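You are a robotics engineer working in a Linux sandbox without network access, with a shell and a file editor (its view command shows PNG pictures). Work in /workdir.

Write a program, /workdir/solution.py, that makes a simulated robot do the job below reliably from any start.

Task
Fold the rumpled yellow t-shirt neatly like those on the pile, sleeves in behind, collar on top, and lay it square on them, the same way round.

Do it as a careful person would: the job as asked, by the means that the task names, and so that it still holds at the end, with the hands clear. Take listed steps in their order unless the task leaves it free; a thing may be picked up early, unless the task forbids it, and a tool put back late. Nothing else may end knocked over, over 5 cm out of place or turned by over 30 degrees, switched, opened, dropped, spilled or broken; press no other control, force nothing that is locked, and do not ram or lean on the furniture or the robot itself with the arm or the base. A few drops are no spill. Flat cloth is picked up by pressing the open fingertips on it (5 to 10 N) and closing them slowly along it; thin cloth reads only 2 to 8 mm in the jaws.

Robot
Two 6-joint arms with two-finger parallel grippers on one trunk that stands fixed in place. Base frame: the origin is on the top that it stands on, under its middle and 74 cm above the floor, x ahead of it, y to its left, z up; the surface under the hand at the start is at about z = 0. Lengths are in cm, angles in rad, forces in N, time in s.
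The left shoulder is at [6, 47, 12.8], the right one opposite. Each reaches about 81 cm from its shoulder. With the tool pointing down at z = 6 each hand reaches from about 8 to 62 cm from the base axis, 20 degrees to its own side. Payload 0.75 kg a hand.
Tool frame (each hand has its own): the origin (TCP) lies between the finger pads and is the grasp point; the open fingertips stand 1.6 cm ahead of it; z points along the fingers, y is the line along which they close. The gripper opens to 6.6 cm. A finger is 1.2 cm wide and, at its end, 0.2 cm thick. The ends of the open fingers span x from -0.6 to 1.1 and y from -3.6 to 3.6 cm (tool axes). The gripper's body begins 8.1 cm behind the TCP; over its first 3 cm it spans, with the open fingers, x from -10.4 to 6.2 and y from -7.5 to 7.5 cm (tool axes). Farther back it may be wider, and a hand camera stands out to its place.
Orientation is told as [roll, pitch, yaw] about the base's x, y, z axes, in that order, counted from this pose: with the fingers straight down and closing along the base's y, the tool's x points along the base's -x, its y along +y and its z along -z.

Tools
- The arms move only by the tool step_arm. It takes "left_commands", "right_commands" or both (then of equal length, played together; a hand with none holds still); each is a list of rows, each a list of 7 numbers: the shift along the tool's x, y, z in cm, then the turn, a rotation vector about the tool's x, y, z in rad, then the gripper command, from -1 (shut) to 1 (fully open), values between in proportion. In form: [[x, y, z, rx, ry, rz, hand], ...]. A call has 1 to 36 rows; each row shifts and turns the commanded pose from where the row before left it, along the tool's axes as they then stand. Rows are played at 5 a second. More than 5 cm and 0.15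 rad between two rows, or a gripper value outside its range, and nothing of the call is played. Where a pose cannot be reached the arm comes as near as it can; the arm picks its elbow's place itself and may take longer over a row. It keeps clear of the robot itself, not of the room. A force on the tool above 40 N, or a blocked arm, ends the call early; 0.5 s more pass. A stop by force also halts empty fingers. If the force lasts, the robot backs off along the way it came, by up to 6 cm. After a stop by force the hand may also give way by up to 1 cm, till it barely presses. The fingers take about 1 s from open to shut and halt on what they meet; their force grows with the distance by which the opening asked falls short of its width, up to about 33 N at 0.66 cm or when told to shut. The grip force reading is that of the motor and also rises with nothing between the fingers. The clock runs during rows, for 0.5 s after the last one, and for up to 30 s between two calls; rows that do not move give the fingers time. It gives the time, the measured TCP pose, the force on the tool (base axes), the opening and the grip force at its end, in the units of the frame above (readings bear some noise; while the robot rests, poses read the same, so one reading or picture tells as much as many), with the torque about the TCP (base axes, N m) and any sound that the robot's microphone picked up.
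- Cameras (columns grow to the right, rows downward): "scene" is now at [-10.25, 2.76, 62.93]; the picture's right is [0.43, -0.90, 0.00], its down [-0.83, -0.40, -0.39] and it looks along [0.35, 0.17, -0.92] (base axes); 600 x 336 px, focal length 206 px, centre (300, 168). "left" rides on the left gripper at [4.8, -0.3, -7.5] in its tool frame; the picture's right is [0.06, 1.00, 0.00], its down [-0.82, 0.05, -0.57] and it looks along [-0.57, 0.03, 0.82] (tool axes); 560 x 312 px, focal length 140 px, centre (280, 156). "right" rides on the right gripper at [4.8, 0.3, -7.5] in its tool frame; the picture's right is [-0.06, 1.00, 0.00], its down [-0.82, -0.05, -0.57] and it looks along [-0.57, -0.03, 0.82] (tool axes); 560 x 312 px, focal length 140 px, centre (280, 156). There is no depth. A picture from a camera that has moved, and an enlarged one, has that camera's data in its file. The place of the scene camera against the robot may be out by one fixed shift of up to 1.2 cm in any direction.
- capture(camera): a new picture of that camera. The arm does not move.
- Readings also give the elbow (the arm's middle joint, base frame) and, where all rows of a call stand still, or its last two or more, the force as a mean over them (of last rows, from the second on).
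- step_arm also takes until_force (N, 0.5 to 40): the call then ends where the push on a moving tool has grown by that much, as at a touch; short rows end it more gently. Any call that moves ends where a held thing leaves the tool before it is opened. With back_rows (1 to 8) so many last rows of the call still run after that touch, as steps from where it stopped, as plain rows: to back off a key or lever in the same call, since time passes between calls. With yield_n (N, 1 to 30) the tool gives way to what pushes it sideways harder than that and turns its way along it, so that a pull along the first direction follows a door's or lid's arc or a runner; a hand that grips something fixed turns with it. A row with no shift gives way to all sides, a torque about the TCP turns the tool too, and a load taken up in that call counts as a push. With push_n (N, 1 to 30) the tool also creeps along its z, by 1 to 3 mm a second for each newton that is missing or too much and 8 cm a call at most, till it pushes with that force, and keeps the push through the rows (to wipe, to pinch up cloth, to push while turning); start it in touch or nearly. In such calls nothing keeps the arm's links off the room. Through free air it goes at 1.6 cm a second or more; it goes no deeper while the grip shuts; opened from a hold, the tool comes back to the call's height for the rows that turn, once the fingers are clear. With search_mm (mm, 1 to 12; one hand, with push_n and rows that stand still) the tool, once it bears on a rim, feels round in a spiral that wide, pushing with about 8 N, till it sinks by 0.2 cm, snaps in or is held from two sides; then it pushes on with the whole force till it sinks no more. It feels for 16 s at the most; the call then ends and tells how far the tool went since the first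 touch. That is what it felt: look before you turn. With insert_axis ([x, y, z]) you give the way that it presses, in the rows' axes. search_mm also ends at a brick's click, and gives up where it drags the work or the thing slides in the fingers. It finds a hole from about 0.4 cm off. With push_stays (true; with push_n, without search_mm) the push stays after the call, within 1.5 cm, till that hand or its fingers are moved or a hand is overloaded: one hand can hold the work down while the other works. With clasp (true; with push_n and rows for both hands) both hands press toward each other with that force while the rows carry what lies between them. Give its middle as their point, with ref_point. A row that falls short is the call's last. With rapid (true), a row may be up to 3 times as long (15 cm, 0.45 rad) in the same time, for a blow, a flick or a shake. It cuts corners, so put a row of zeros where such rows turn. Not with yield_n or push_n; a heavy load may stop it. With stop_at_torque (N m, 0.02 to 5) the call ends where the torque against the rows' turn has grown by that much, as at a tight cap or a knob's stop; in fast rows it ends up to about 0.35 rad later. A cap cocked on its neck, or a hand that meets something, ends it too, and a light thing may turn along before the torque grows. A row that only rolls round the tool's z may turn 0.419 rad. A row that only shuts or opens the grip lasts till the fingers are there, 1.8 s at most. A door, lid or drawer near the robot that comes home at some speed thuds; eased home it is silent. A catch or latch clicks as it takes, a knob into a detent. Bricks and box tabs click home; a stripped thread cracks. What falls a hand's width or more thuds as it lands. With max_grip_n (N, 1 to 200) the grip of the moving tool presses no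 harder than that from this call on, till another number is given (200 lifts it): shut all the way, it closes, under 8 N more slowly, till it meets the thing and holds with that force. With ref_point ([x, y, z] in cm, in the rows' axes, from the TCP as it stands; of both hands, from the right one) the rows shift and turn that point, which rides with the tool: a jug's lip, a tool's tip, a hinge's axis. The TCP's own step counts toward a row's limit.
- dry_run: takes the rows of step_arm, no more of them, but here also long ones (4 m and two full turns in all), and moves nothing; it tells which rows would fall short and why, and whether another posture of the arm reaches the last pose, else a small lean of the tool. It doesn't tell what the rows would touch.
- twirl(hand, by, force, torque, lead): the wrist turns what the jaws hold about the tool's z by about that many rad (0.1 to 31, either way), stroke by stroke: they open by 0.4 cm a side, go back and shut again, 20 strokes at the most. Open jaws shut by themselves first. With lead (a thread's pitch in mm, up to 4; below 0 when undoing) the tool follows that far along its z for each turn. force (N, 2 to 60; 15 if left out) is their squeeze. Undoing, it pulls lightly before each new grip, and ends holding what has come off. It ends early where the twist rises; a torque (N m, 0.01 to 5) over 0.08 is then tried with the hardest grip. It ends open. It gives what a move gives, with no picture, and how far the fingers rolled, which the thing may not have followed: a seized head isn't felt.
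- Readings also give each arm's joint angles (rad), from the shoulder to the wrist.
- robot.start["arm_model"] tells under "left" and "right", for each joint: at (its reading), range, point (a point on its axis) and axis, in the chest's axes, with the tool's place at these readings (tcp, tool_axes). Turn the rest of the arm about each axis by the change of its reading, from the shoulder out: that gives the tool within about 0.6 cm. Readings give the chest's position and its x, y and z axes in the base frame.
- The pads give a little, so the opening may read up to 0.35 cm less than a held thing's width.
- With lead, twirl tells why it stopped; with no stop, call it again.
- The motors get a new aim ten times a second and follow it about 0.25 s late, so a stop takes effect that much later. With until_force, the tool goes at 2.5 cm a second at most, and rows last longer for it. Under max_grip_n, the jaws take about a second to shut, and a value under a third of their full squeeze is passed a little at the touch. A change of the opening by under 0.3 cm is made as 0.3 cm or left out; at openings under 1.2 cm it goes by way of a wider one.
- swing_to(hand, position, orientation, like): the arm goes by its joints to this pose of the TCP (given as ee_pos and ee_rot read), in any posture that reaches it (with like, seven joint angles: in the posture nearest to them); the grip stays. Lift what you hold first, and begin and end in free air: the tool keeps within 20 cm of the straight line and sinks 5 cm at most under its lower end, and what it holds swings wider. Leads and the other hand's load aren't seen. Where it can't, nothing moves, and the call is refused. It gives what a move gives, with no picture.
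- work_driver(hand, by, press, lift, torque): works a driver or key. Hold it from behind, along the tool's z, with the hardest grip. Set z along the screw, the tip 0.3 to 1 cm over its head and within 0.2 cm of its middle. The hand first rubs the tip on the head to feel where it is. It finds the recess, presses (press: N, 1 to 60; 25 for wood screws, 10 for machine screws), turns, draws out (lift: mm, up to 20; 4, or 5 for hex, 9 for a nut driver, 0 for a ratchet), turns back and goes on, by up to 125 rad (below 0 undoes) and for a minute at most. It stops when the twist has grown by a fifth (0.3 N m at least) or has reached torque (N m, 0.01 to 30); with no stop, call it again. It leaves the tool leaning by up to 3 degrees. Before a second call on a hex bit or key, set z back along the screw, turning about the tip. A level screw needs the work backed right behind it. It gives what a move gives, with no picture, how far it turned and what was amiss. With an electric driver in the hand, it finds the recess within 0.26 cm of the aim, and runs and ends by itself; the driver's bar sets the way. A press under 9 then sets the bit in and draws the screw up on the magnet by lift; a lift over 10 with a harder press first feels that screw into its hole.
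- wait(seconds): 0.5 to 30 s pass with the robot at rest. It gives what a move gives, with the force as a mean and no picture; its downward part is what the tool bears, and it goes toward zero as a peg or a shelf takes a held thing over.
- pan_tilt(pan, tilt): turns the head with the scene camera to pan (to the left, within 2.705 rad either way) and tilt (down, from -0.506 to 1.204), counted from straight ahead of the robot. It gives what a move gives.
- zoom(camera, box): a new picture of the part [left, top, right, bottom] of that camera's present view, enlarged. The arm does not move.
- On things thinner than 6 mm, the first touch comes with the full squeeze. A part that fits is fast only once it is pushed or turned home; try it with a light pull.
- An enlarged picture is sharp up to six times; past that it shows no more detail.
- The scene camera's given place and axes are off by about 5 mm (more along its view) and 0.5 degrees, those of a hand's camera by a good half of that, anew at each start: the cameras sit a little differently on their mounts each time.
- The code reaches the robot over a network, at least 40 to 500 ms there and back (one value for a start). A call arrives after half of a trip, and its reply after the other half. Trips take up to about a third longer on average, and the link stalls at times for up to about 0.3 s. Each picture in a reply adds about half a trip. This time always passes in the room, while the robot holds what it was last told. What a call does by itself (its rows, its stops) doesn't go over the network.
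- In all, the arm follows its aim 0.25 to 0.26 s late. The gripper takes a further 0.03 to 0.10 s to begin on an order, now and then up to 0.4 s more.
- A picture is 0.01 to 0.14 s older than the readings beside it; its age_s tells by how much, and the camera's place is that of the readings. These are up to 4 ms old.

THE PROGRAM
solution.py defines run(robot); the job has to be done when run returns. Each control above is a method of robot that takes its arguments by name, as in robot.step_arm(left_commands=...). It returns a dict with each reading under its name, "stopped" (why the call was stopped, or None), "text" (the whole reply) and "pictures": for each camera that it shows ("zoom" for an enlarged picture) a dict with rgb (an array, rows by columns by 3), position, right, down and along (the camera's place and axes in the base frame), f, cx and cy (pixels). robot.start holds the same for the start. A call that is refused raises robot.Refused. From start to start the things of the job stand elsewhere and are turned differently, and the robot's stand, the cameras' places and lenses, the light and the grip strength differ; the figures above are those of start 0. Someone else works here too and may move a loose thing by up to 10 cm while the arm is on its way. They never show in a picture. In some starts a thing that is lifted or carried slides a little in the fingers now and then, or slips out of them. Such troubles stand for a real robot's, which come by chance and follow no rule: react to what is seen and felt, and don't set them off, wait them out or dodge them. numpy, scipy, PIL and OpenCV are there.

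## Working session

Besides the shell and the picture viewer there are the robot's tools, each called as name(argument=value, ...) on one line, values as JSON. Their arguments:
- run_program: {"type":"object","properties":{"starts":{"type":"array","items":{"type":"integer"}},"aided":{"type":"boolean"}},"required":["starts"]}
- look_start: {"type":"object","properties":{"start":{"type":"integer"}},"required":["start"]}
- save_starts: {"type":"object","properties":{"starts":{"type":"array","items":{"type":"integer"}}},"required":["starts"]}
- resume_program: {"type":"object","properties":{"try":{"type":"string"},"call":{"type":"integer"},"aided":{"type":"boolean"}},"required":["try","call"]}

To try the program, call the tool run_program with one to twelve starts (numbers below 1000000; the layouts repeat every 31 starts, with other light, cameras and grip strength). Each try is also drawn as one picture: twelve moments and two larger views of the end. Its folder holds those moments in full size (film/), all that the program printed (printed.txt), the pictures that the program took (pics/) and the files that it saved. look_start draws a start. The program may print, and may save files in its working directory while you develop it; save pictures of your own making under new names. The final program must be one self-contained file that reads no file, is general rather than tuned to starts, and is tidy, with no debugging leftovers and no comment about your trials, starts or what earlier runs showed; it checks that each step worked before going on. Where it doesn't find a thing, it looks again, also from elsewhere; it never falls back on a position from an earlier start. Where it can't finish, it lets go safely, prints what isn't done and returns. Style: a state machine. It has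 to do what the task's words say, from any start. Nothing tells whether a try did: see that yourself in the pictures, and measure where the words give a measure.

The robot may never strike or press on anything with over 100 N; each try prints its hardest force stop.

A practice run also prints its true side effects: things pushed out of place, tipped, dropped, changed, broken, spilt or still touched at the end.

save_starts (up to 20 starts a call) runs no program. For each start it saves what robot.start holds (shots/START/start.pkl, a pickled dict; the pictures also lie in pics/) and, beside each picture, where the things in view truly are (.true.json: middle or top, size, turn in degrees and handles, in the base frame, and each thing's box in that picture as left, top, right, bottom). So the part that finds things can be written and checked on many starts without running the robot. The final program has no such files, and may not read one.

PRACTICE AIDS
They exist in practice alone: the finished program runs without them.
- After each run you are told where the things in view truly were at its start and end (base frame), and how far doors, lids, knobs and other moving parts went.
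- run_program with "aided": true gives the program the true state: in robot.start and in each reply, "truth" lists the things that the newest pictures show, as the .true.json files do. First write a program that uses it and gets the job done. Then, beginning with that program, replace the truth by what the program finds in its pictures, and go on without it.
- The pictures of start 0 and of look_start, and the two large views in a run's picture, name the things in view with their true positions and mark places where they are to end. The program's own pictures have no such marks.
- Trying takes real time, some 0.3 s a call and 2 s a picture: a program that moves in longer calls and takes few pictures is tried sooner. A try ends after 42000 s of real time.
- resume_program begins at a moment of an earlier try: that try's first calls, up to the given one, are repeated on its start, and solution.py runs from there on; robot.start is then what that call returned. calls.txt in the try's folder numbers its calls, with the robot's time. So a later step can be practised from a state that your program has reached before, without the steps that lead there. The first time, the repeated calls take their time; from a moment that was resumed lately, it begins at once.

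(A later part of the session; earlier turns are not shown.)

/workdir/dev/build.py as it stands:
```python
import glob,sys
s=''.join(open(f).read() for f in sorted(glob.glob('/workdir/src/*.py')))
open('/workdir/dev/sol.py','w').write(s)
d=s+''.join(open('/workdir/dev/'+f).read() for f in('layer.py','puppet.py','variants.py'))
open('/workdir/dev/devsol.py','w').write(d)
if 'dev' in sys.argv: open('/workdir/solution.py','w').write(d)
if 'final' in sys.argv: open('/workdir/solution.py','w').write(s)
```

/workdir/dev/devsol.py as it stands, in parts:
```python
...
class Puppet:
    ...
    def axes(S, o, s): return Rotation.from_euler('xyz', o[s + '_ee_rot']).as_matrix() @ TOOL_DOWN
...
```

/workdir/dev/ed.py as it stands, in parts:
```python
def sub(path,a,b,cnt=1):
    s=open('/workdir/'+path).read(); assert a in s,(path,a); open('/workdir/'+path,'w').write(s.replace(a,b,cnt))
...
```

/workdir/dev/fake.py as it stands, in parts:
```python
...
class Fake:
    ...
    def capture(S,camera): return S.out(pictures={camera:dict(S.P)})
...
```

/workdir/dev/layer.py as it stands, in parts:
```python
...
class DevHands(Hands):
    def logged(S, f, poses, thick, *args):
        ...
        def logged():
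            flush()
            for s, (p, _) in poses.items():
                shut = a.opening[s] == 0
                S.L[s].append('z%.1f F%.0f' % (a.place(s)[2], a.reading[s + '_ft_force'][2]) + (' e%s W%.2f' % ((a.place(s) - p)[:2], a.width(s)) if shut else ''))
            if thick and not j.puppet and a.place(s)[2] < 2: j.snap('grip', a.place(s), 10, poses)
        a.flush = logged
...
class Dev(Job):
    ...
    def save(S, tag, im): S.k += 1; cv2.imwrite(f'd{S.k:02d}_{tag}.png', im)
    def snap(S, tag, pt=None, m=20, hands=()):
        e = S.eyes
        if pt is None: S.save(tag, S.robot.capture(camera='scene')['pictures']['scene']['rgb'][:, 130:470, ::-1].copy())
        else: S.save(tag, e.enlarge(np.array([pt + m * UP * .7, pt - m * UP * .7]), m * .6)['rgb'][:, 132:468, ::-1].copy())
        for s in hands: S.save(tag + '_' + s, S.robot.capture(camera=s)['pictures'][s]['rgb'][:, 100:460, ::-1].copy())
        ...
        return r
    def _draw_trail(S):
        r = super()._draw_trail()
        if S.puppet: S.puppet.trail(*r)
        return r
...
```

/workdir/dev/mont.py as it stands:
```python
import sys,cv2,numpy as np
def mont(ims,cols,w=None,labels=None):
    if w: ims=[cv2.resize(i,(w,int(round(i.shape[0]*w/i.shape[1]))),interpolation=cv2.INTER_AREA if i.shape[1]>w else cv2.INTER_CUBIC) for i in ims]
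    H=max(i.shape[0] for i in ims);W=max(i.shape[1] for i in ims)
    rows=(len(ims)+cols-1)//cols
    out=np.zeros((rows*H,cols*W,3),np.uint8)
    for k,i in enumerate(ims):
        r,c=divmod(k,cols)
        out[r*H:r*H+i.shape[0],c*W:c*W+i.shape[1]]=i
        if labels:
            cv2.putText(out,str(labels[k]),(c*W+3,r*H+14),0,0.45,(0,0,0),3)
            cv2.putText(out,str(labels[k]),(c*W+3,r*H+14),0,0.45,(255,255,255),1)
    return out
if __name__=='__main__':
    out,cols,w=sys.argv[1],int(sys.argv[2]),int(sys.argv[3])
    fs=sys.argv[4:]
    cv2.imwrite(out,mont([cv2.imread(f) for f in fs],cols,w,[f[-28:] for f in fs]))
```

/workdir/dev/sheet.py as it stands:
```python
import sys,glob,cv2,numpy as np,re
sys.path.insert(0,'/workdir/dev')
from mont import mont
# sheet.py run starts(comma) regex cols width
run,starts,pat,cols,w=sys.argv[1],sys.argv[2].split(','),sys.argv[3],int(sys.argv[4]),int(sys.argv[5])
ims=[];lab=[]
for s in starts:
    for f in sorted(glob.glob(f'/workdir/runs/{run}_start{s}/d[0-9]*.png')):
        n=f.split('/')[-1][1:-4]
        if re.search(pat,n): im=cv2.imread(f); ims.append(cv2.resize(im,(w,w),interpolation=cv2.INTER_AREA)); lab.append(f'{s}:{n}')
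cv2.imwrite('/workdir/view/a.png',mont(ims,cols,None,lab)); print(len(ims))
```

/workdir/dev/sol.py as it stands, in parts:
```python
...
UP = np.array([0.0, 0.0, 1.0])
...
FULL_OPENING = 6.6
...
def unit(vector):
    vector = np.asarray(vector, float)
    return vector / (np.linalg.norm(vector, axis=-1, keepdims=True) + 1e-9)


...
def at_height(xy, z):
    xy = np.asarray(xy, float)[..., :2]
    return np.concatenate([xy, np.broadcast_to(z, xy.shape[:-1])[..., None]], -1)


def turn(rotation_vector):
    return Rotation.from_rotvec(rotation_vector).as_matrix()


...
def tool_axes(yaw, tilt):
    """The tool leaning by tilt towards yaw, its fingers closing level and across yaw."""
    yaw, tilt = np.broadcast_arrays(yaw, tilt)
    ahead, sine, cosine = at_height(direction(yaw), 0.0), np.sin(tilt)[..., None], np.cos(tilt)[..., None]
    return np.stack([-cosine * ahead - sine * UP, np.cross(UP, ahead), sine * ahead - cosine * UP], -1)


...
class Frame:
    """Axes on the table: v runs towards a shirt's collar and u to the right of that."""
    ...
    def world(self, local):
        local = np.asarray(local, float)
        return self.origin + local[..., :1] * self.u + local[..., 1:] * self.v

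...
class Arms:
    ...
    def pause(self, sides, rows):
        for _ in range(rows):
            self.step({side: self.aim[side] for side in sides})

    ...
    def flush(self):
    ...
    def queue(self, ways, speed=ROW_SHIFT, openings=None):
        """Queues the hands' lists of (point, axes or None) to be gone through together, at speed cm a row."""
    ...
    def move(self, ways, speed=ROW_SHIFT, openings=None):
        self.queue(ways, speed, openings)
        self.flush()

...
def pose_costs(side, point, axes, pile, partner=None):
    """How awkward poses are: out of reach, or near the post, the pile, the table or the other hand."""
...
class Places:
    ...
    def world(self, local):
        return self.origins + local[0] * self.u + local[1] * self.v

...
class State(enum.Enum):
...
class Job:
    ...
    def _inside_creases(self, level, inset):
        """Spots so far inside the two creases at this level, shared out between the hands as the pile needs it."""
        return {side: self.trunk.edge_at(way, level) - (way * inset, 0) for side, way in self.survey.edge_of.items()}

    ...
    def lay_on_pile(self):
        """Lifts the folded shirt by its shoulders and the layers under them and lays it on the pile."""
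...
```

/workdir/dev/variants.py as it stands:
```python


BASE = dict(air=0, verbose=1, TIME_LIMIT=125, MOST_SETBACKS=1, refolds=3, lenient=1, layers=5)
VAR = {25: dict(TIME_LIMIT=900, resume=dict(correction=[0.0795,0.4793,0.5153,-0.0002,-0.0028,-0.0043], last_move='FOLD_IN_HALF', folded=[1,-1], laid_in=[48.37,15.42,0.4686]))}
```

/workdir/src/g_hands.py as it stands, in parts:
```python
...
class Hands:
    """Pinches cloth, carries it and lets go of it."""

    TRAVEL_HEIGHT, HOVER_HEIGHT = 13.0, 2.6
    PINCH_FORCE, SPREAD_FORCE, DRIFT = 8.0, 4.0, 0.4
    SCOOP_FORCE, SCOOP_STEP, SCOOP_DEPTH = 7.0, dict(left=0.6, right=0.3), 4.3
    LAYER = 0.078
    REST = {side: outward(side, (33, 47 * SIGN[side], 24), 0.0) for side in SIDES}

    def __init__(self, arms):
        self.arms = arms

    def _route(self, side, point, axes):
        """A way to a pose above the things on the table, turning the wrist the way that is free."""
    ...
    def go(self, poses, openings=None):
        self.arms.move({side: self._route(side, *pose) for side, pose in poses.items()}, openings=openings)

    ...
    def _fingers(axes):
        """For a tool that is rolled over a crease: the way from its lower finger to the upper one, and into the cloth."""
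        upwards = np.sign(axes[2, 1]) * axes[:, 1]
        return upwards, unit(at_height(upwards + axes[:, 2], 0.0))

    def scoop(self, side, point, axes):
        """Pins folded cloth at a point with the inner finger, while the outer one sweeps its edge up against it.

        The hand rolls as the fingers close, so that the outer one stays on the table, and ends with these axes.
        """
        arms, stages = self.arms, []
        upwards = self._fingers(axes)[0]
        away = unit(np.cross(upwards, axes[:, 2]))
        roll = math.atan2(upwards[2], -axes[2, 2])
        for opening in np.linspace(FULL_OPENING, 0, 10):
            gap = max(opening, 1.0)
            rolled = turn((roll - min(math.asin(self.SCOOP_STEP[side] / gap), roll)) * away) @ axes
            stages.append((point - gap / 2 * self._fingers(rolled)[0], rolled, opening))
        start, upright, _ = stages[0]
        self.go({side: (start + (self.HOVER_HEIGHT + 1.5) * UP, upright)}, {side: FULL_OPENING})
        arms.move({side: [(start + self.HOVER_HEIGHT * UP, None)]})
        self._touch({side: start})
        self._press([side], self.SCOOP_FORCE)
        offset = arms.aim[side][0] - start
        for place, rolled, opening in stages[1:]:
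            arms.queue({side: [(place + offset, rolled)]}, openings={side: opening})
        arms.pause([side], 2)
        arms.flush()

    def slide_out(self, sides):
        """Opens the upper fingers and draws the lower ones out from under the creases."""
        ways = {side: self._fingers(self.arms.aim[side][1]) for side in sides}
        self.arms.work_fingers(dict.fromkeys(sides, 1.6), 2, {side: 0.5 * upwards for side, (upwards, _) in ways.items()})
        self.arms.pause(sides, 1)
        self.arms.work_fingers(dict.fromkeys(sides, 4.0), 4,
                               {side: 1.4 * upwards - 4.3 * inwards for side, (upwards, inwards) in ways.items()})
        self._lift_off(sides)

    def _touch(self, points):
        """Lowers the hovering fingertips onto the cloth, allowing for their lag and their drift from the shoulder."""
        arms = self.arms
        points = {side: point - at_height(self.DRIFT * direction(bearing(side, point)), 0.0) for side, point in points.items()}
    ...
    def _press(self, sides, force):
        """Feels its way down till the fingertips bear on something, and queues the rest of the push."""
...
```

resume_program(try="019_start25", call=105, aided=true)

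```text
start 25: the program ran to its end; ended at 256 s after 48 calls; force stops 0; side effects: none; picture: runs/021_start25/film.png
truly, at the start (base frame, cm): yellow t-shirt middle [7.6, 15.0, 2.6], its own corners (two of the hem, then the upper outer ends) [[9.4, 14.5, 0.1], [5.4, 19.9, 0.1], [2.9, 23.2, 0.5], [14.9, 8.4, 0.1]], the middle of its top edge [6.3, 26.4, 0.1], 24% lying open; folded yellow t-shirt middle [24.6, -21.5, 5.2], turned -68.0 degrees; folded yellow t-shirt middle [25.0, -21.2, 3.1], turned -67.0 degrees; folded yellow t-shirt middle [24.7, -21.8, 1.0], turned -69.0 degrees; lunch box lid middle [47.7, 56.9, 6.7], turned to -0.0 degrees (shut 0.0, open 105.0); lunch box middle [48.0, 57.0, 2.2], turned -78.0 degrees; water bottle middle [48.0, -85.0, 10.7], turned -78.0 degrees
truly, at the end (base frame, cm): yellow t-shirt middle [20.3, -22.4, 7.6], its own corners (two of the hem, then the upper outer ends) [[19.1, -17.6, 6.4], [8.6, -16.3, 0.2], [24.8, -16.4, 7.7], [30.0, -25.0, 7.7]], the middle of its top edge [32.6, -19.7, 6.4], 27% lying open; lunch box lid middle [47.7, 56.9, 6.7], turned to -0.0 degrees (shut 0.0, open 105.0); lunch box middle [48.0, 57.0, 2.2], turned -78.0 degrees; folded yellow t-shirt middle [23.5, -24.2, 5.2], turned -63.0 degrees; folded yellow t-shirt middle [24.9, -21.3, 3.1], turned -67.0 degrees; folded yellow t-shirt middle [24.7, -21.8, 1.0], turned -69.0 degrees; water bottle middle [48.0, -85.0, 10.7], turned -78.0 degrees
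truly, parts that move: lunch box lid turns from 0 (shut) to 105 (open) degrees: -0 at the start, -0 to -0 on the way, -0 at the end
```

```bash
cd /workdir; cat runs/021_start25/log.txt; python dev/sheet.py 021 25 '.' 5 330; ls runs/021_start25
```

```text
{'TIME_LIMIT': 900, 'resume': {'correction': [0.0795, 0.4793, 0.5153, -0.0002, -0.0028, -0.0043], 'last_move': 'FOLD_IN_HALF', 'folded': [1, -1], 'laid_in': [48.37, 15.42, 0.4686]}}
   pile [ 24.3 -21.5] 22 strips {'1l': (6.2, [33.0, 12.0], 38), '1r': (58.9, [19.0, 10.0], -68), '-1l': (7.5, [31.0, 17.0], 38), '-1r': (16.6, [35.0, 11.0], -45)}
[5] 189s/7 look area 372 print 62 | folded (1, -1) len 20.4 top 1.3 hem(r 0.16 s 0.01) side-1(9.5..9.6 r 0.53 b 0.9) side1(8.6..8.6 r 0.05 b 0.1) print [  0.7 -12.5] wr 0
       truth  neck (0.5 0.4 0.2) own (-5.3 -12.8 0.2) (0.5 -12.1 0.1) (-6.6 -6.0 0.9) (4.4 -6.2 2.1) top 4.2 open 0.27 corners (8.8 0.4 0.6) (-9.5 -1.3 1.0) (-8.6 -19.3 1.3) (7.7 -19.8 1.7)
[5] 189s/7 LAY_ON_PILE
   plan [0.0, 0.0] 54.7 [] {'l': [(0.5, -0.0, -0.8), (0.7, 0.2, -0.7), (0.9, -0.1, -0.5), (0.7, 0.2, -0.7)], 'r': [(0.5, -0.3, -0.8), (0.7, 0.2, -0.7), (0.9, -0.1, -0.5), (0.5, 0.2, -0.8)]} 0.2s
     press l r=42 tilt=32 z4.6 F3>z3.1 F3>z0.8 F15>z0.8 F7 e[0.5 0.2] W0.81 17s
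     press r r=46 tilt=35 z4.3 F2>z2.9 F2>z0.8 F8>z0.4 F8 e[ 0.3 -0.5] W0.63 17s
     carry [25] 228s/650 l [12.5  4.5 19.5] lag[ 0.1  0.1 -1.7] w0.70 q[ 1.7 -0.1  2.  -0.8  0.8  2.4] | r [17.  -6.  19.6] lag[ 0.2 -0.1 -1.6] w0.48 q[ 1.1 -0.2  2.   0.7  0.8  0.1]
       truth hands(0.0 0.0 19.6) neck (1.7 6.7 18.0) own (-5.8 1.1 14.3) (-8.9 -2.6 4.0) (-4.5 0.8 19.4) (5.2 1.8 20.3) top 22.3 open 0.18 
   find_pile err 0.56 shift 0.0
     carry [31] 234s/775 l [  8.9 -21.6  22. ] lag[ 0.3  0.2 -1.7] w0.70 q[ 1.6  0.6  1.1 -0.5  0.6  1.9] | r [ 12.7 -32.1  23.8] lag[-0.1  0.1  0.1] w0.48 q[-0.1 -0.6  2.4  0.9  2.  -0.8]
       truth hands(0.0 0.0 22.9) neck (1.8 6.1 20.2) own (-4.8 1.0 16.6) (-11.1 0.1 1.0) (-4.3 0.3 21.6) (4.4 1.7 24.8) top 26.4 open 0.17 
     carry [35] 236s/832 l [  9.  -21.6  17.3] lag[ 0.4  0.2 -0.9] w0.70 q[ 1.6  0.6  1.2 -0.7  0.4  2.1] | r [ 12.7 -32.2  18.3] lag[-0.2  0.   0.1] w0.48 q[-0.1 -0.6  2.6  0.8  1.8 -1. ]
       truth hands(0.0 0.0 17.8) neck (1.4 5.9 14.7) own (-4.6 0.7 11.7) (-11.5 2.5 0.3) (-4.6 0.1 16.8) (4.4 1.9 19.1) top 20.7 open 0.17 
     carry [37] 239s/880 l [ 20.  -17.3  10.6] lag[-0.2 -0.1 -2.3] w0.67 q[ 1.5  0.7  1.2 -0.6  0.7  2.1] | r [ 24.2 -27.5  11.3] lag[-0.8 -0.2 -0.7] w0.44 q[ 0.2 -0.3  2.5  0.9  1.2 -0.8]
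       truth hands(0.0 0.0 10.9) neck (1.9 6.5 9.0) own (-5.5 -2.3 6.7) (-11.4 -9.2 0.3) (-4.4 0.7 10.2) (5.0 2.1 11.8) top 13.9 open 0.24 
     carry [39] 240s/919 l [ 24.  -15.4   7.9] lag[-0.6 -0.1 -2.3] w0.70 q[ 1.4  0.6  1.3 -0.6  0.6  2.1] | r [ 28.5 -25.9   8. ] lag[-0.9 -0.3 -0.8] w0.44 q[ 0.4 -0.2  2.4  0.8  0.9 -0.6]
       truth hands(0.0 0.0 8.0) neck (1.9 5.9 6.4) own (-5.6 -5.3 6.3) (-11.0 -14.5 0.2) (-4.3 0.5 7.8) (5.1 2.0 8.3) top 12.5 open 0.26 
     laid [40] 240s/926 l err[-0.3  0.  -0.3] w0.70 | r err[-0.1 -0.1 -0.2] w0.44
[42] 244s/987 CHECK_PILE
       truth  neck (1.5 8.4 6.4) own (-5.6 -3.3 6.4) (-10.8 -12.5 0.2) (-4.6 2.4 7.7) (5.4 4.0 7.7) top 12.6 open 0.27 corners (9.6 9.6 6.7) (-7.7 6.0 7.0) (-10.8 -13.8 1.2) (3.7 -12.7 7.1)
   END pile [24.29, -21.53, 0.39] State.DONE
[45] 248s/996 DONE
The shirt lies folded on the pile.
FINISHED [48] 255s/1006 setbacks 0
20
calls.txt
d01_look_lay_on_pile.png
d02_grip.png
d03_grip_left.png
d04_grip.png
d05_grip_left.png
d06_grip.png
d07_grip_right.png
d08_grip.png
d09_grip_right.png
d10_held.png
d11_held_left.png
d12_held_right.png
d13_held.png
d14_held_left.png
d15_held_right.png
d16_held.png
d17_held.png
d18_held.png
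d19_end.png
d20_side.png
film
film.png
log.txt
pics
printed.txt
solution.py
states.txt
times.txt
truth.txt
```

View /workdir/view/a.png

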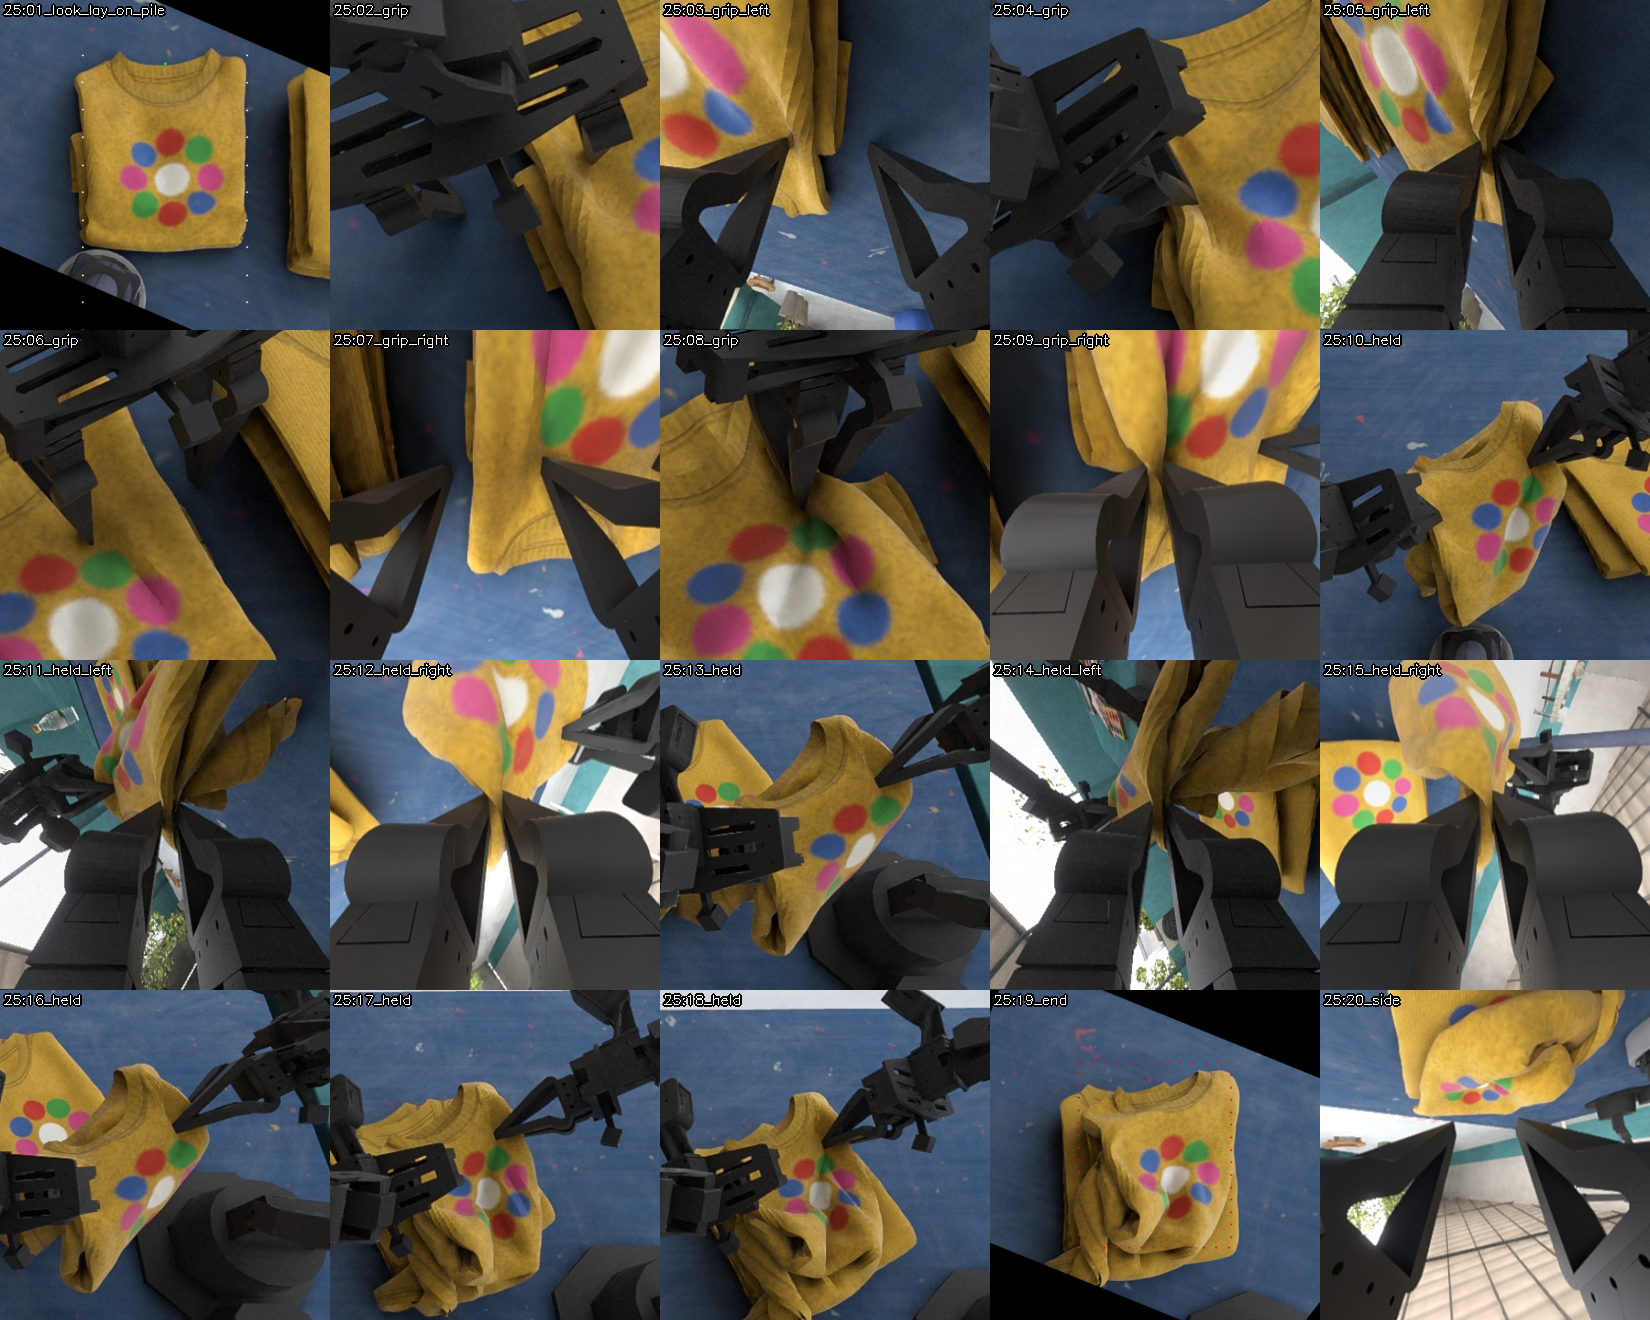

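```bash
cd /workdir; cat dev/ed.py; python - <<'EOF'
import sys; sys.path.insert(0,'dev')
from ed import *
s=open('src/g_hands.py').read()
a=s.index('    def scoop(self'); b=s.index('    def slide_out(')
new='''    def scoop(self, side, point, axes):
        """Pins folded cloth at a point with the inner finger, while the outer one sweeps its edge up against it.

        The hand first rocks from one finger to the other to feel at which roll both bear. It rolls on
        as they close, so that the outer one stays on the table, and ends with the given axes.
        """
        arms = self.arms
        upwards = self._fingers(axes)[0]
        away, last_roll = unit(np.cross(upwards, axes[:, 2])), math.atan2(upwards[2], -axes[2, 2])

        def posed(gap, roll):
            rolled = turn((last_roll - min(roll, last_roll)) * away) @ axes
            return point - gap / 2 * self._fingers(rolled)[0], rolled

        start, rolled = posed(FULL_OPENING, self.ROCK)
        self.go({side: (start + (self.HOVER_HEIGHT + 2.5) * UP, rolled)}, {side: FULL_OPENING})
        arms.move({side: [(start + (self.HOVER_HEIGHT + 1) * UP, None)]})
        self._touch({side: start + UP})
        heights, aims = [], []
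        for roll in (self.ROCK, 0.0):
            arms.queue({side: [(arms.aim[side][0], posed(FULL_OPENING, roll)[1])]})
            self._press([side], self.SCOOP_FORCE)
            arms.flush()
            heights.append(arms.place(side)[2])
            aims.append(arms.aim[side][0])
        level = np.clip(self.ROCK / 2 + (heights[1] - heights[0]) / FULL_OPENING + self.SCOOP_BIAS, 0.05, self.ROCK)
        print("     rock", side, np.round(heights, 2).tolist(), "level", round(float(level), 3))
        offset = aims[0] - (self.ROCK - level) * FULL_OPENING / 2 * UP - posed(FULL_OPENING, level)[0]
        for opening in np.linspace(FULL_OPENING, 0, 10):
            gap = max(opening, self.PACKET)
            place, rolled = posed(gap, level + math.asin(self.PACKET / gap) - math.asin(self.PACKET / FULL_OPENING))
            arms.queue({side: [(place + offset, rolled)]}, openings={side: opening})
        arms.pause([side], 2)
        arms.flush()

'''
s=s[:a]+new+s[b:]
s=s.replace("SCOOP_FORCE, SCOOP_STEP, SCOOP_DEPTH = 7.0, dict(left=0.6, right=0.3), 4.3","SCOOP_FORCE, SCOOP_DEPTH, SCOOP_BIAS, ROCK, PACKET = 9.0, 4.3, 0.01, 0.3, 1.0")
open('src/g_hands.py','w').write(s)
s=open('dev/layer.py').read()
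s=s.replace("if thick and not j.puppet and a.place(s)[2] < 2: j.snap('grip', a.place(s), 10, poses)","if thick and not j.puppet and a.place(s)[2] < 2: j.save('grip_' + s, j.robot.capture(camera=s)['pictures'][s]['rgb'][:, 100:460, ::-1].copy())")
open('dev/layer.py','w').write(s)
EOF
python dev/build.py; timeout 500 python dev/fake.py 25 "dict(TIME_LIMIT=400,verbose=2)" 2>&1 | tail -12; python dev/build.py dev
```

```text
def sub(path,a,b,cnt=1):
    s=open('/workdir/'+path).read(); assert a in s,(path,a); open('/workdir/'+path,'w').write(s.replace(a,b,cnt))
def between(path,a,b,new):
    s=open('/workdir/'+path).read(); i=s.index(a); j=s.index(b,i) if b else len(s); open('/workdir/'+path,'w').write(s[:i]+new+s[j:])
[101] 159s/6 look area 387 print 59 | folded (1, -1) len 21.2 top 0.6 hem(r 0.02 s 0.00) side-1(9.1..9.1 r 0.02 b 0.0) side1(9.0..9.0 r 0.03 b 0.1) print [ -0.  -14.4] wr 0
[101] 159s/6 LAY_ON_PILE
   plan [0.0, 0.0] 10.8 [] {'l': [(0.5, 0.0, -0.8), (0.7, 0.0, -0.7), (0.9, -0.0, -0.5), (0.7, 0.2, -0.7)], 'r': [(0.5, 0.0, -0.8), (0.9, 0.1, -0.5), (0.9, -0.1, -0.5), (0.5, 0.2, -0.8)]} 0.3s
     rock left [-2.26, -4.95] level 0.05
     press l r=40 tilt=32 z4.9 F0>z3.4 F0>z0.4 F0>z-0.2 F0>z-0.9 F0>z-1.6 F0>z-2.3 F0>z-2.9 F0>z-3.6 F0>z-4.3 F0>z-4.9 F0>z-3.2 F0 e[-0.3  0.6] W1.20 22s
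     rock right [-3.82, -7.82] level 0.05
     press r r=54 tilt=32 z4.9 F0>z3.4 F0>z0.2 F0>z-0.8 F0>z-1.8 F0>z-2.8 F0>z-3.8 F0>z-4.8 F0>z-5.8 F0>z-6.8 F0>z-7.8 F0>z-4.7 F0 e[-0.  -0.6] W1.20 20s
   find_pile err 0.24 shift 0.0
     laid [138] 213s/6 l err[-0.  0. -0.] w1.20 | r err[-0. -0. -0.] w1.20
[140] 217s/6 CHECK_PILE
[141] 221s/7 DONE
The shirt lies folded on the pile.
```

resume_program(try="019_start25", call=105, aided=true)

```text
start 25: the program ran to its end; ended at 252 s after 51 calls; force stops 0; side effects: none; picture: runs/022_start25/film.png
truly, at the start (base frame, cm): yellow t-shirt middle [7.6, 15.0, 2.6], its own corners (two of the hem, then the upper outer ends) [[9.4, 14.5, 0.1], [5.4, 19.9, 0.1], [2.9, 23.2, 0.5], [14.9, 8.4, 0.1]], the middle of its top edge [6.3, 26.4, 0.1], 24% lying open; folded yellow t-shirt middle [24.6, -21.5, 5.2], turned -68.0 degrees; folded yellow t-shirt middle [25.0, -21.2, 3.1], turned -67.0 degrees; folded yellow t-shirt middle [24.7, -21.8, 1.0], turned -69.0 degrees; lunch box lid middle [47.7, 56.9, 6.7], turned to -0.0 degrees (shut 0.0, open 105.0); lunch box middle [48.0, 57.0, 2.2], turned -78.0 degrees; water bottle middle [48.0, -85.0, 10.7], turned -78.0 degrees
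truly, at the end (base frame, cm): yellow t-shirt middle [21.2, -22.6, 8.1], its own corners (two of the hem, then the upper outer ends) [[18.2, -18.3, 7.3], [12.1, -17.4, 5.0], [24.9, -16.1, 7.1], [29.6, -25.9, 7.6]], the middle of its top edge [32.7, -20.6, 6.4], 25% lying open; lunch box lid middle [47.7, 56.9, 6.7], turned to -0.0 degrees (shut 0.0, open 105.0); lunch box middle [48.0, 57.0, 2.2], turned -78.0 degrees; folded yellow t-shirt middle [22.9, -24.1, 5.2], turned -70.0 degrees; folded yellow t-shirt middle [22.7, -22.1, 3.1], turned -73.0 degrees; folded yellow t-shirt middle [22.4, -22.5, 1.0], turned -76.0 degrees; water bottle middle [48.0, -85.0, 10.7], turned -78.0 degrees
truly, parts that move: lunch box lid turns from 0 (shut) to 105 (open) degrees: -0 at the start, -0 to -0 on the way, -0 at the end
```

```bash
cd /workdir; cat runs/022_start25/log.txt; python dev/sheet.py 022 25 '.' 5 330
```

```text
{'TIME_LIMIT': 900, 'resume': {'correction': [0.0795, 0.4793, 0.5153, -0.0002, -0.0028, -0.0043], 'last_move': 'FOLD_IN_HALF', 'folded': [1, -1], 'laid_in': [48.37, 15.42, 0.4686]}}
   pile [ 24.3 -21.5] 22 strips {'1l': (6.2, [33.0, 12.0], 38), '1r': (58.9, [19.0, 10.0], -68), '-1l': (7.5, [31.0, 17.0], 38), '-1r': (16.6, [35.0, 11.0], -45)}
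[5] 189s/8 look area 372 print 62 | folded (1, -1) len 20.4 top 1.3 hem(r 0.17 s 0.01) side-1(9.5..9.6 r 0.50 b 0.8) side1(8.6..8.7 r 0.06 b 0.2) print [  0.7 -12.5] wr 0
       truth  neck (0.6 0.4 0.2) own (-5.3 -12.8 0.2) (0.6 -12.1 0.1) (-6.6 -6.0 0.9) (4.5 -6.2 2.1) top 4.2 open 0.27 corners (8.9 0.4 0.6) (-9.5 -1.3 1.0) (-8.6 -19.3 1.3) (7.8 -19.8 1.7)
[5] 189s/8 LAY_ON_PILE
   plan [0.0, 0.0] 54.8 [] {'l': [(0.5, -0.0, -0.8), (0.7, 0.2, -0.7), (0.9, -0.1, -0.5), (0.7, 0.2, -0.7)], 'r': [(0.5, -0.3, -0.8), (0.7, 0.2, -0.7), (0.9, -0.1, -0.5), (0.5, 0.2, -0.8)]} 0.2s
     rock left [1.22, 1.3] level 0.172
     press l r=42 tilt=32 z5.0 F3>z3.4 F3>z1.2 F29>z1.2 F24>z1.3 F11>z0.9 F7 e[0.3 0.1] W0.81 15s
     rock right [1.9, 0.76] level 0.05
     press r r=46 tilt=35 z5.0 F4>z3.9 F7>z2.4 F29>z1.9 F22>z0.8 F8>z1.6 F27 e[-0.3  0.7] W0.52 15s
     carry [28] 224s/719 l [12.5  4.7 19.5] lag[ 0.1  0.5 -1.8] w0.78 q[ 1.7 -0.1  2.  -0.8  0.8  2.4] | r [16.8 -6.1 19.6] lag[ 0.  -0.2 -1.6] w0.52 q[ 1.1 -0.2  2.   0.7  0.7  0.2]
       truth hands(0.0 0.0 19.6) neck (2.4 6.7 18.1) own (-6.3 -2.9 14.9) (-7.8 -0.7 8.7) (-4.4 1.4 19.7) (5.8 0.9 20.4) top 22.5 open 0.18 
   find_pile err inf shift 0.0
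     carry [34] 230s/833 l [  8.7 -22.   22. ] lag[ 0.1 -0.1 -1.7] w0.74 q[ 1.6  0.6  1.1 -0.5  0.6  1.9] | r [ 12.7 -32.1  23.6] lag[-0.1  0.1 -0.1] w0.52 q[-0.1 -0.6  2.4  0.9  2.  -0.8]
       truth hands(0.0 0.0 22.8) neck (2.4 5.5 19.9) own (-6.5 -2.6 16.9) (-7.5 -1.1 10.7) (-3.9 0.6 21.8) (5.0 1.1 24.4) top 26.2 open 0.16 
     carry [38] 232s/879 l [  8.8 -21.9  17.2] lag[ 0.2 -0.  -1. ] w0.74 q[ 1.6  0.6  1.2 -0.7  0.4  2.1] | r [ 12.6 -32.2  18.1] lag[-0.2 -0.  -0.1] w0.52 q[-0.1 -0.6  2.6  0.8  1.8 -1. ]
       truth hands(0.0 0.0 17.6) neck (1.9 5.5 14.5) own (-6.3 -2.8 11.9) (-7.3 0.5 6.7) (-4.1 0.4 16.9) (5.1 1.3 18.8) top 20.5 open 0.16 
     carry [40] 234s/931 l [ 20.2 -16.9  11. ] lag[-0.2  0.1 -2.1] w0.74 q[ 1.5  0.6  1.2 -0.6  0.7  2.1] | r [ 24.3 -27.7  11.6] lag[-0.8 -0.4 -0.5] w0.52 q[ 0.2 -0.3  2.5  0.9  1.2 -0.8]
       truth hands(0.0 0.0 11.3) neck (2.6 6.3 9.4) own (-5.4 -5.8 8.7) (-8.3 -8.9 6.2) (-4.4 1.1 10.8) (5.9 1.4 12.3) top 14.4 open 0.22 
     carry [42] 236s/976 l [ 23.8 -15.6   8.2] lag[-0.8 -0.1 -2. ] w0.74 q[ 1.4  0.6  1.3 -0.6  0.6  2.1] | r [ 28.7 -25.9   8.1] lag[-0.7 -0.5 -0.6] w0.52 q[ 0.4 -0.2  2.4  0.8  0.9 -0.6]
       truth hands(0.0 0.0 8.1) neck (2.9 5.4 6.4) own (-5.7 -6.3 6.9) (-9.1 -11.5 5.0) (-4.3 0.9 8.0) (5.9 1.0 8.6) top 12.9 open 0.24 
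     laid [43] 236s/982 l err[-0.5 -0.1 -0. ] w0.74 | r err[ 0.1 -0.1 -0.1] w0.52
[45] 240s/1037 CHECK_PILE
       truth  neck (2.3 8.1 6.4) own (-5.3 -4.4 7.3) (-8.4 -9.7 5.0) (-4.8 2.6 7.1) (6.1 3.3 7.6) top 13.1 open 0.25 corners (9.8 9.5 6.6) (-7.9 6.4 7.1) (-7.6 -12.7 8.0) (3.6 -14.2 6.4)
   END pile [24.28, -21.52, 0.39] State.DONE
[48] 244s/1044 DONE
The shirt lies folded on the pile.
FINISHED [51] 252s/1054 setbacks 0
19
```

View /workdir/view/a.png

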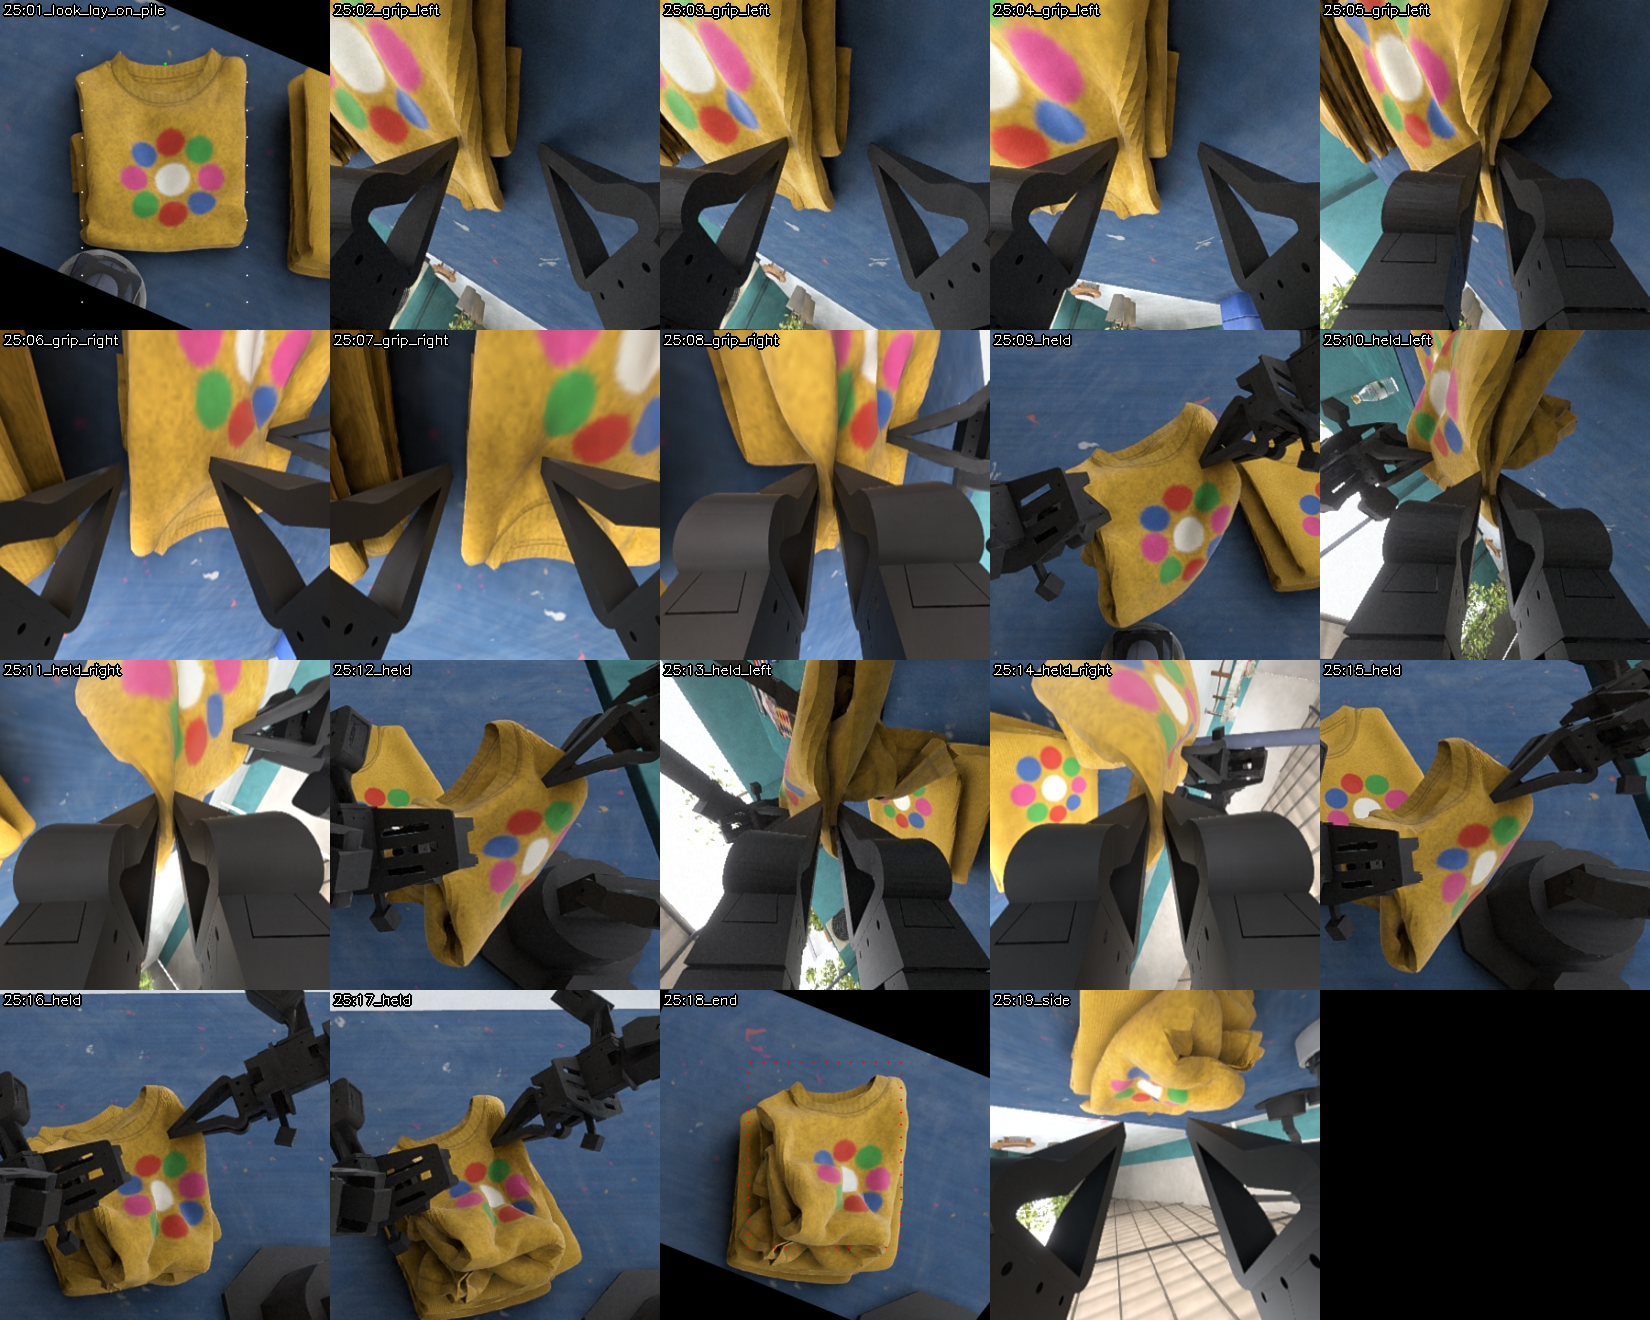

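```bash
cd /workdir; python - <<'EOF'
import sys; sys.path.insert(0,'dev')
from ed import *
sub('src/g_hands.py',"self._touch({side: start + UP})","self._touch({side: start + 1.7 * UP})")
sub('dev/layer.py',"    def _draw_trail(S):",'''    def lay_on_pile(S):
        if S.V.get('shift'):
            d = S.V.pop('shift'); t = S.trunk; F = t.frame; q = at_height(F.world(S._inside_creases(-10, 4.3)['left']), .8)
            R = turn(-math.radians(32) * at_height(F.v, 0.) * -1) @ tool_axes(F.angle + (0 if S.V.get('flip') else math.pi), 0.)
            R = R if R[:2, 2] @ F.u > 0 else turn(-math.radians(64) * at_height(F.v, 0.)) @ R
            R = min((R, R @ turn((0, 0, math.pi))), key=lambda R: float(pose_costs('left', q, R, S.eyes.pile)))
            S.hands.scoop('left', q, R); p = S.arms.aim['left'][0]; e = p + at_height(d[0] * F.u + d[1] * F.v, 0.)
            S.arms.move({'left': [(p + 1.5 * UP, None), (e + 1.5 * UP, None), (e + .5 * UP, None)]}, 2.0); S.hands.slide_out(['left'])
            return State.ASSESS
        return super().lay_on_pile()
    def _draw_trail(S):''')
EOF
sed -i "s/VAR = {25: dict(TIME_LIMIT=900,/VAR = {25: dict(TIME_LIMIT=900, shift=(-8, 3),/" dev/variants.py
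python dev/build.py; timeout 500 python dev/fake.py 25 "dict(TIME_LIMIT=400,verbose=2,shift=(-8,3))" 2>&1 | tail -16; python dev/build.py dev; cat > /tmp/t.py <<'EOF'
import sys; sys.path.insert(0,'/workdir/dev')
from sol import *
np.set_printoptions(precision=2,suppress=True)
F=Frame((27,5),.47)
R = turn(-math.radians(32) * at_height(F.v, 0.) * -1) @ tool_axes(F.angle + math.pi, 0.)
print(R[:,2],F.u,R[:2,2]@F.u)
R = R if R[:2, 2] @ F.u > 0 else turn(-math.radians(64) * at_height(F.v, 0.)) @ R
print(R[:,2],R[:,1],F.u)
EOF
python /tmp/t.py
```

```text
[85] 134s/6 FOLD_IN_HALF
   plan [0.0] 4.5 [] {'l': [(-53, 30), (-53, 36), (-53, 36)], 'r': [(-63, 30), (-63, 60), (-63, 12)]} 0.2s
     press l r=37 tilt=30 z3.1 F0>z0.1 F0>z-0.6 F0>z-1.2 F0>z-1.9 F0>z-2.6 F0 e[-0.2  0.3] W1.20 11s
     press r r=63 tilt=30 z3.1 F0>z-0.4 F0>z-1.4 F0>z-2.4 F0>z-3.4 F0>z-4.4 F0 e[-0.2 -0.3] W1.20 11s
     laid [96] 153s/6 l err[-0. -0. -0.] w1.20 | r err[-0.  0.  0.] w1.20
[101] 159s/7 look area 387 print 59 | folded (1, -1) len 21.2 top 0.6 hem(r 0.02 s 0.00) side-1(9.1..9.1 r 0.02 b 0.0) side1(9.0..9.0 r 0.03 b 0.1) print [ -0.  -14.4] wr 0
[101] 159s/7 LAY_ON_PILE
     rock left [-1.67, -4.46] level 0.05
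     press l r=41 tilt=32 z4.9 F0>z3.4 F0>z1.1 F0>z0.4 F0>z-0.3 F0>z-1.0 F0>z-1.7 F0>z-2.4 F0>z-3.1 F0>z-3.8 F0>z-4.5 F0>z-2.6 F0 e[-0.3  0.6] W1.20 21s
   SETBACK [130] 189s/7 l [33. 47. 24.] w4.00 q[ 0.4 -0.2  1.6  0.   1.8  0.4] | r [ 33. -47.  24.] w2.20 q[ 0.  -0.1  1.7 -0.   1.5 -0. ]
assess: the shirt is nowhere to be seen
[130] 189s/7 RECOVER
   SETBACK [146] 193s/8 l [33. 47. 24.] w3.50 q[ 0.4 -0.2  1.6  0.   1.8  0.4] | r [ 33. -47.  24.] w3.50 q[ 0.  -0.1  1.7 -0.   1.5 -0. ]
assess: the shirt is nowhere to be seen
[146] 193s/8 GIVE_UP
Not done: the shirt does not lie neatly folded on the pile.
[-0.24  0.47 -0.85] [ 0.45 -0.89] -0.529919264233205
[ 0.24 -0.47 -0.85] [ 0.38 -0.76  0.53] [ 0.45 -0.89]
```

resume_program(try="019_start25", call=105, aided=true)

```text
start 25: the program ran to its end; ended at 275 s after 70 calls; force stops 0; side effects: none; picture: runs/023_start25/film.png
truly, at the start (base frame, cm): yellow t-shirt middle [7.6, 15.0, 2.6], its own corners (two of the hem, then the upper outer ends) [[9.4, 14.5, 0.1], [5.4, 19.9, 0.1], [2.9, 23.2, 0.5], [14.9, 8.4, 0.1]], the middle of its top edge [6.3, 26.4, 0.1], 24% lying open; folded yellow t-shirt middle [24.6, -21.5, 5.2], turned -68.0 degrees; folded yellow t-shirt middle [25.0, -21.2, 3.1], turned -67.0 degrees; folded yellow t-shirt middle [24.7, -21.8, 1.0], turned -69.0 degrees; lunch box lid middle [47.7, 56.9, 6.7], turned to -0.0 degrees (shut 0.0, open 105.0); lunch box middle [48.0, 57.0, 2.2], turned -78.0 degrees; water bottle middle [48.0, -85.0, 10.7], turned -78.0 degrees
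truly, at the end (base frame, cm): yellow t-shirt middle [22.7, -22.5, 8.1], its own corners (two of the hem, then the upper outer ends) [[18.9, -17.5, 6.4], [23.3, -26.5, 6.4], [25.0, -15.1, 9.0], [29.6, -23.6, 9.5]], the middle of its top edge [27.6, -21.2, 6.4], 21% lying open; folded yellow t-shirt middle [24.6, -21.5, 5.2], turned -68.0 degrees; folded yellow t-shirt middle [25.0, -21.2, 3.1], turned -67.0 degrees; folded yellow t-shirt middle [24.7, -21.8, 1.0], turned -69.0 degrees; lunch box lid middle [47.7, 56.9, 6.7], turned to -0.0 degrees (shut 0.0, open 105.0); lunch box middle [48.0, 57.0, 2.2], turned -78.0 degrees
truly, parts that move: lunch box lid turns from 0 (shut) to 105 (open) degrees: -0 at the start, -0 to -0 on the way, -0 at the end
```

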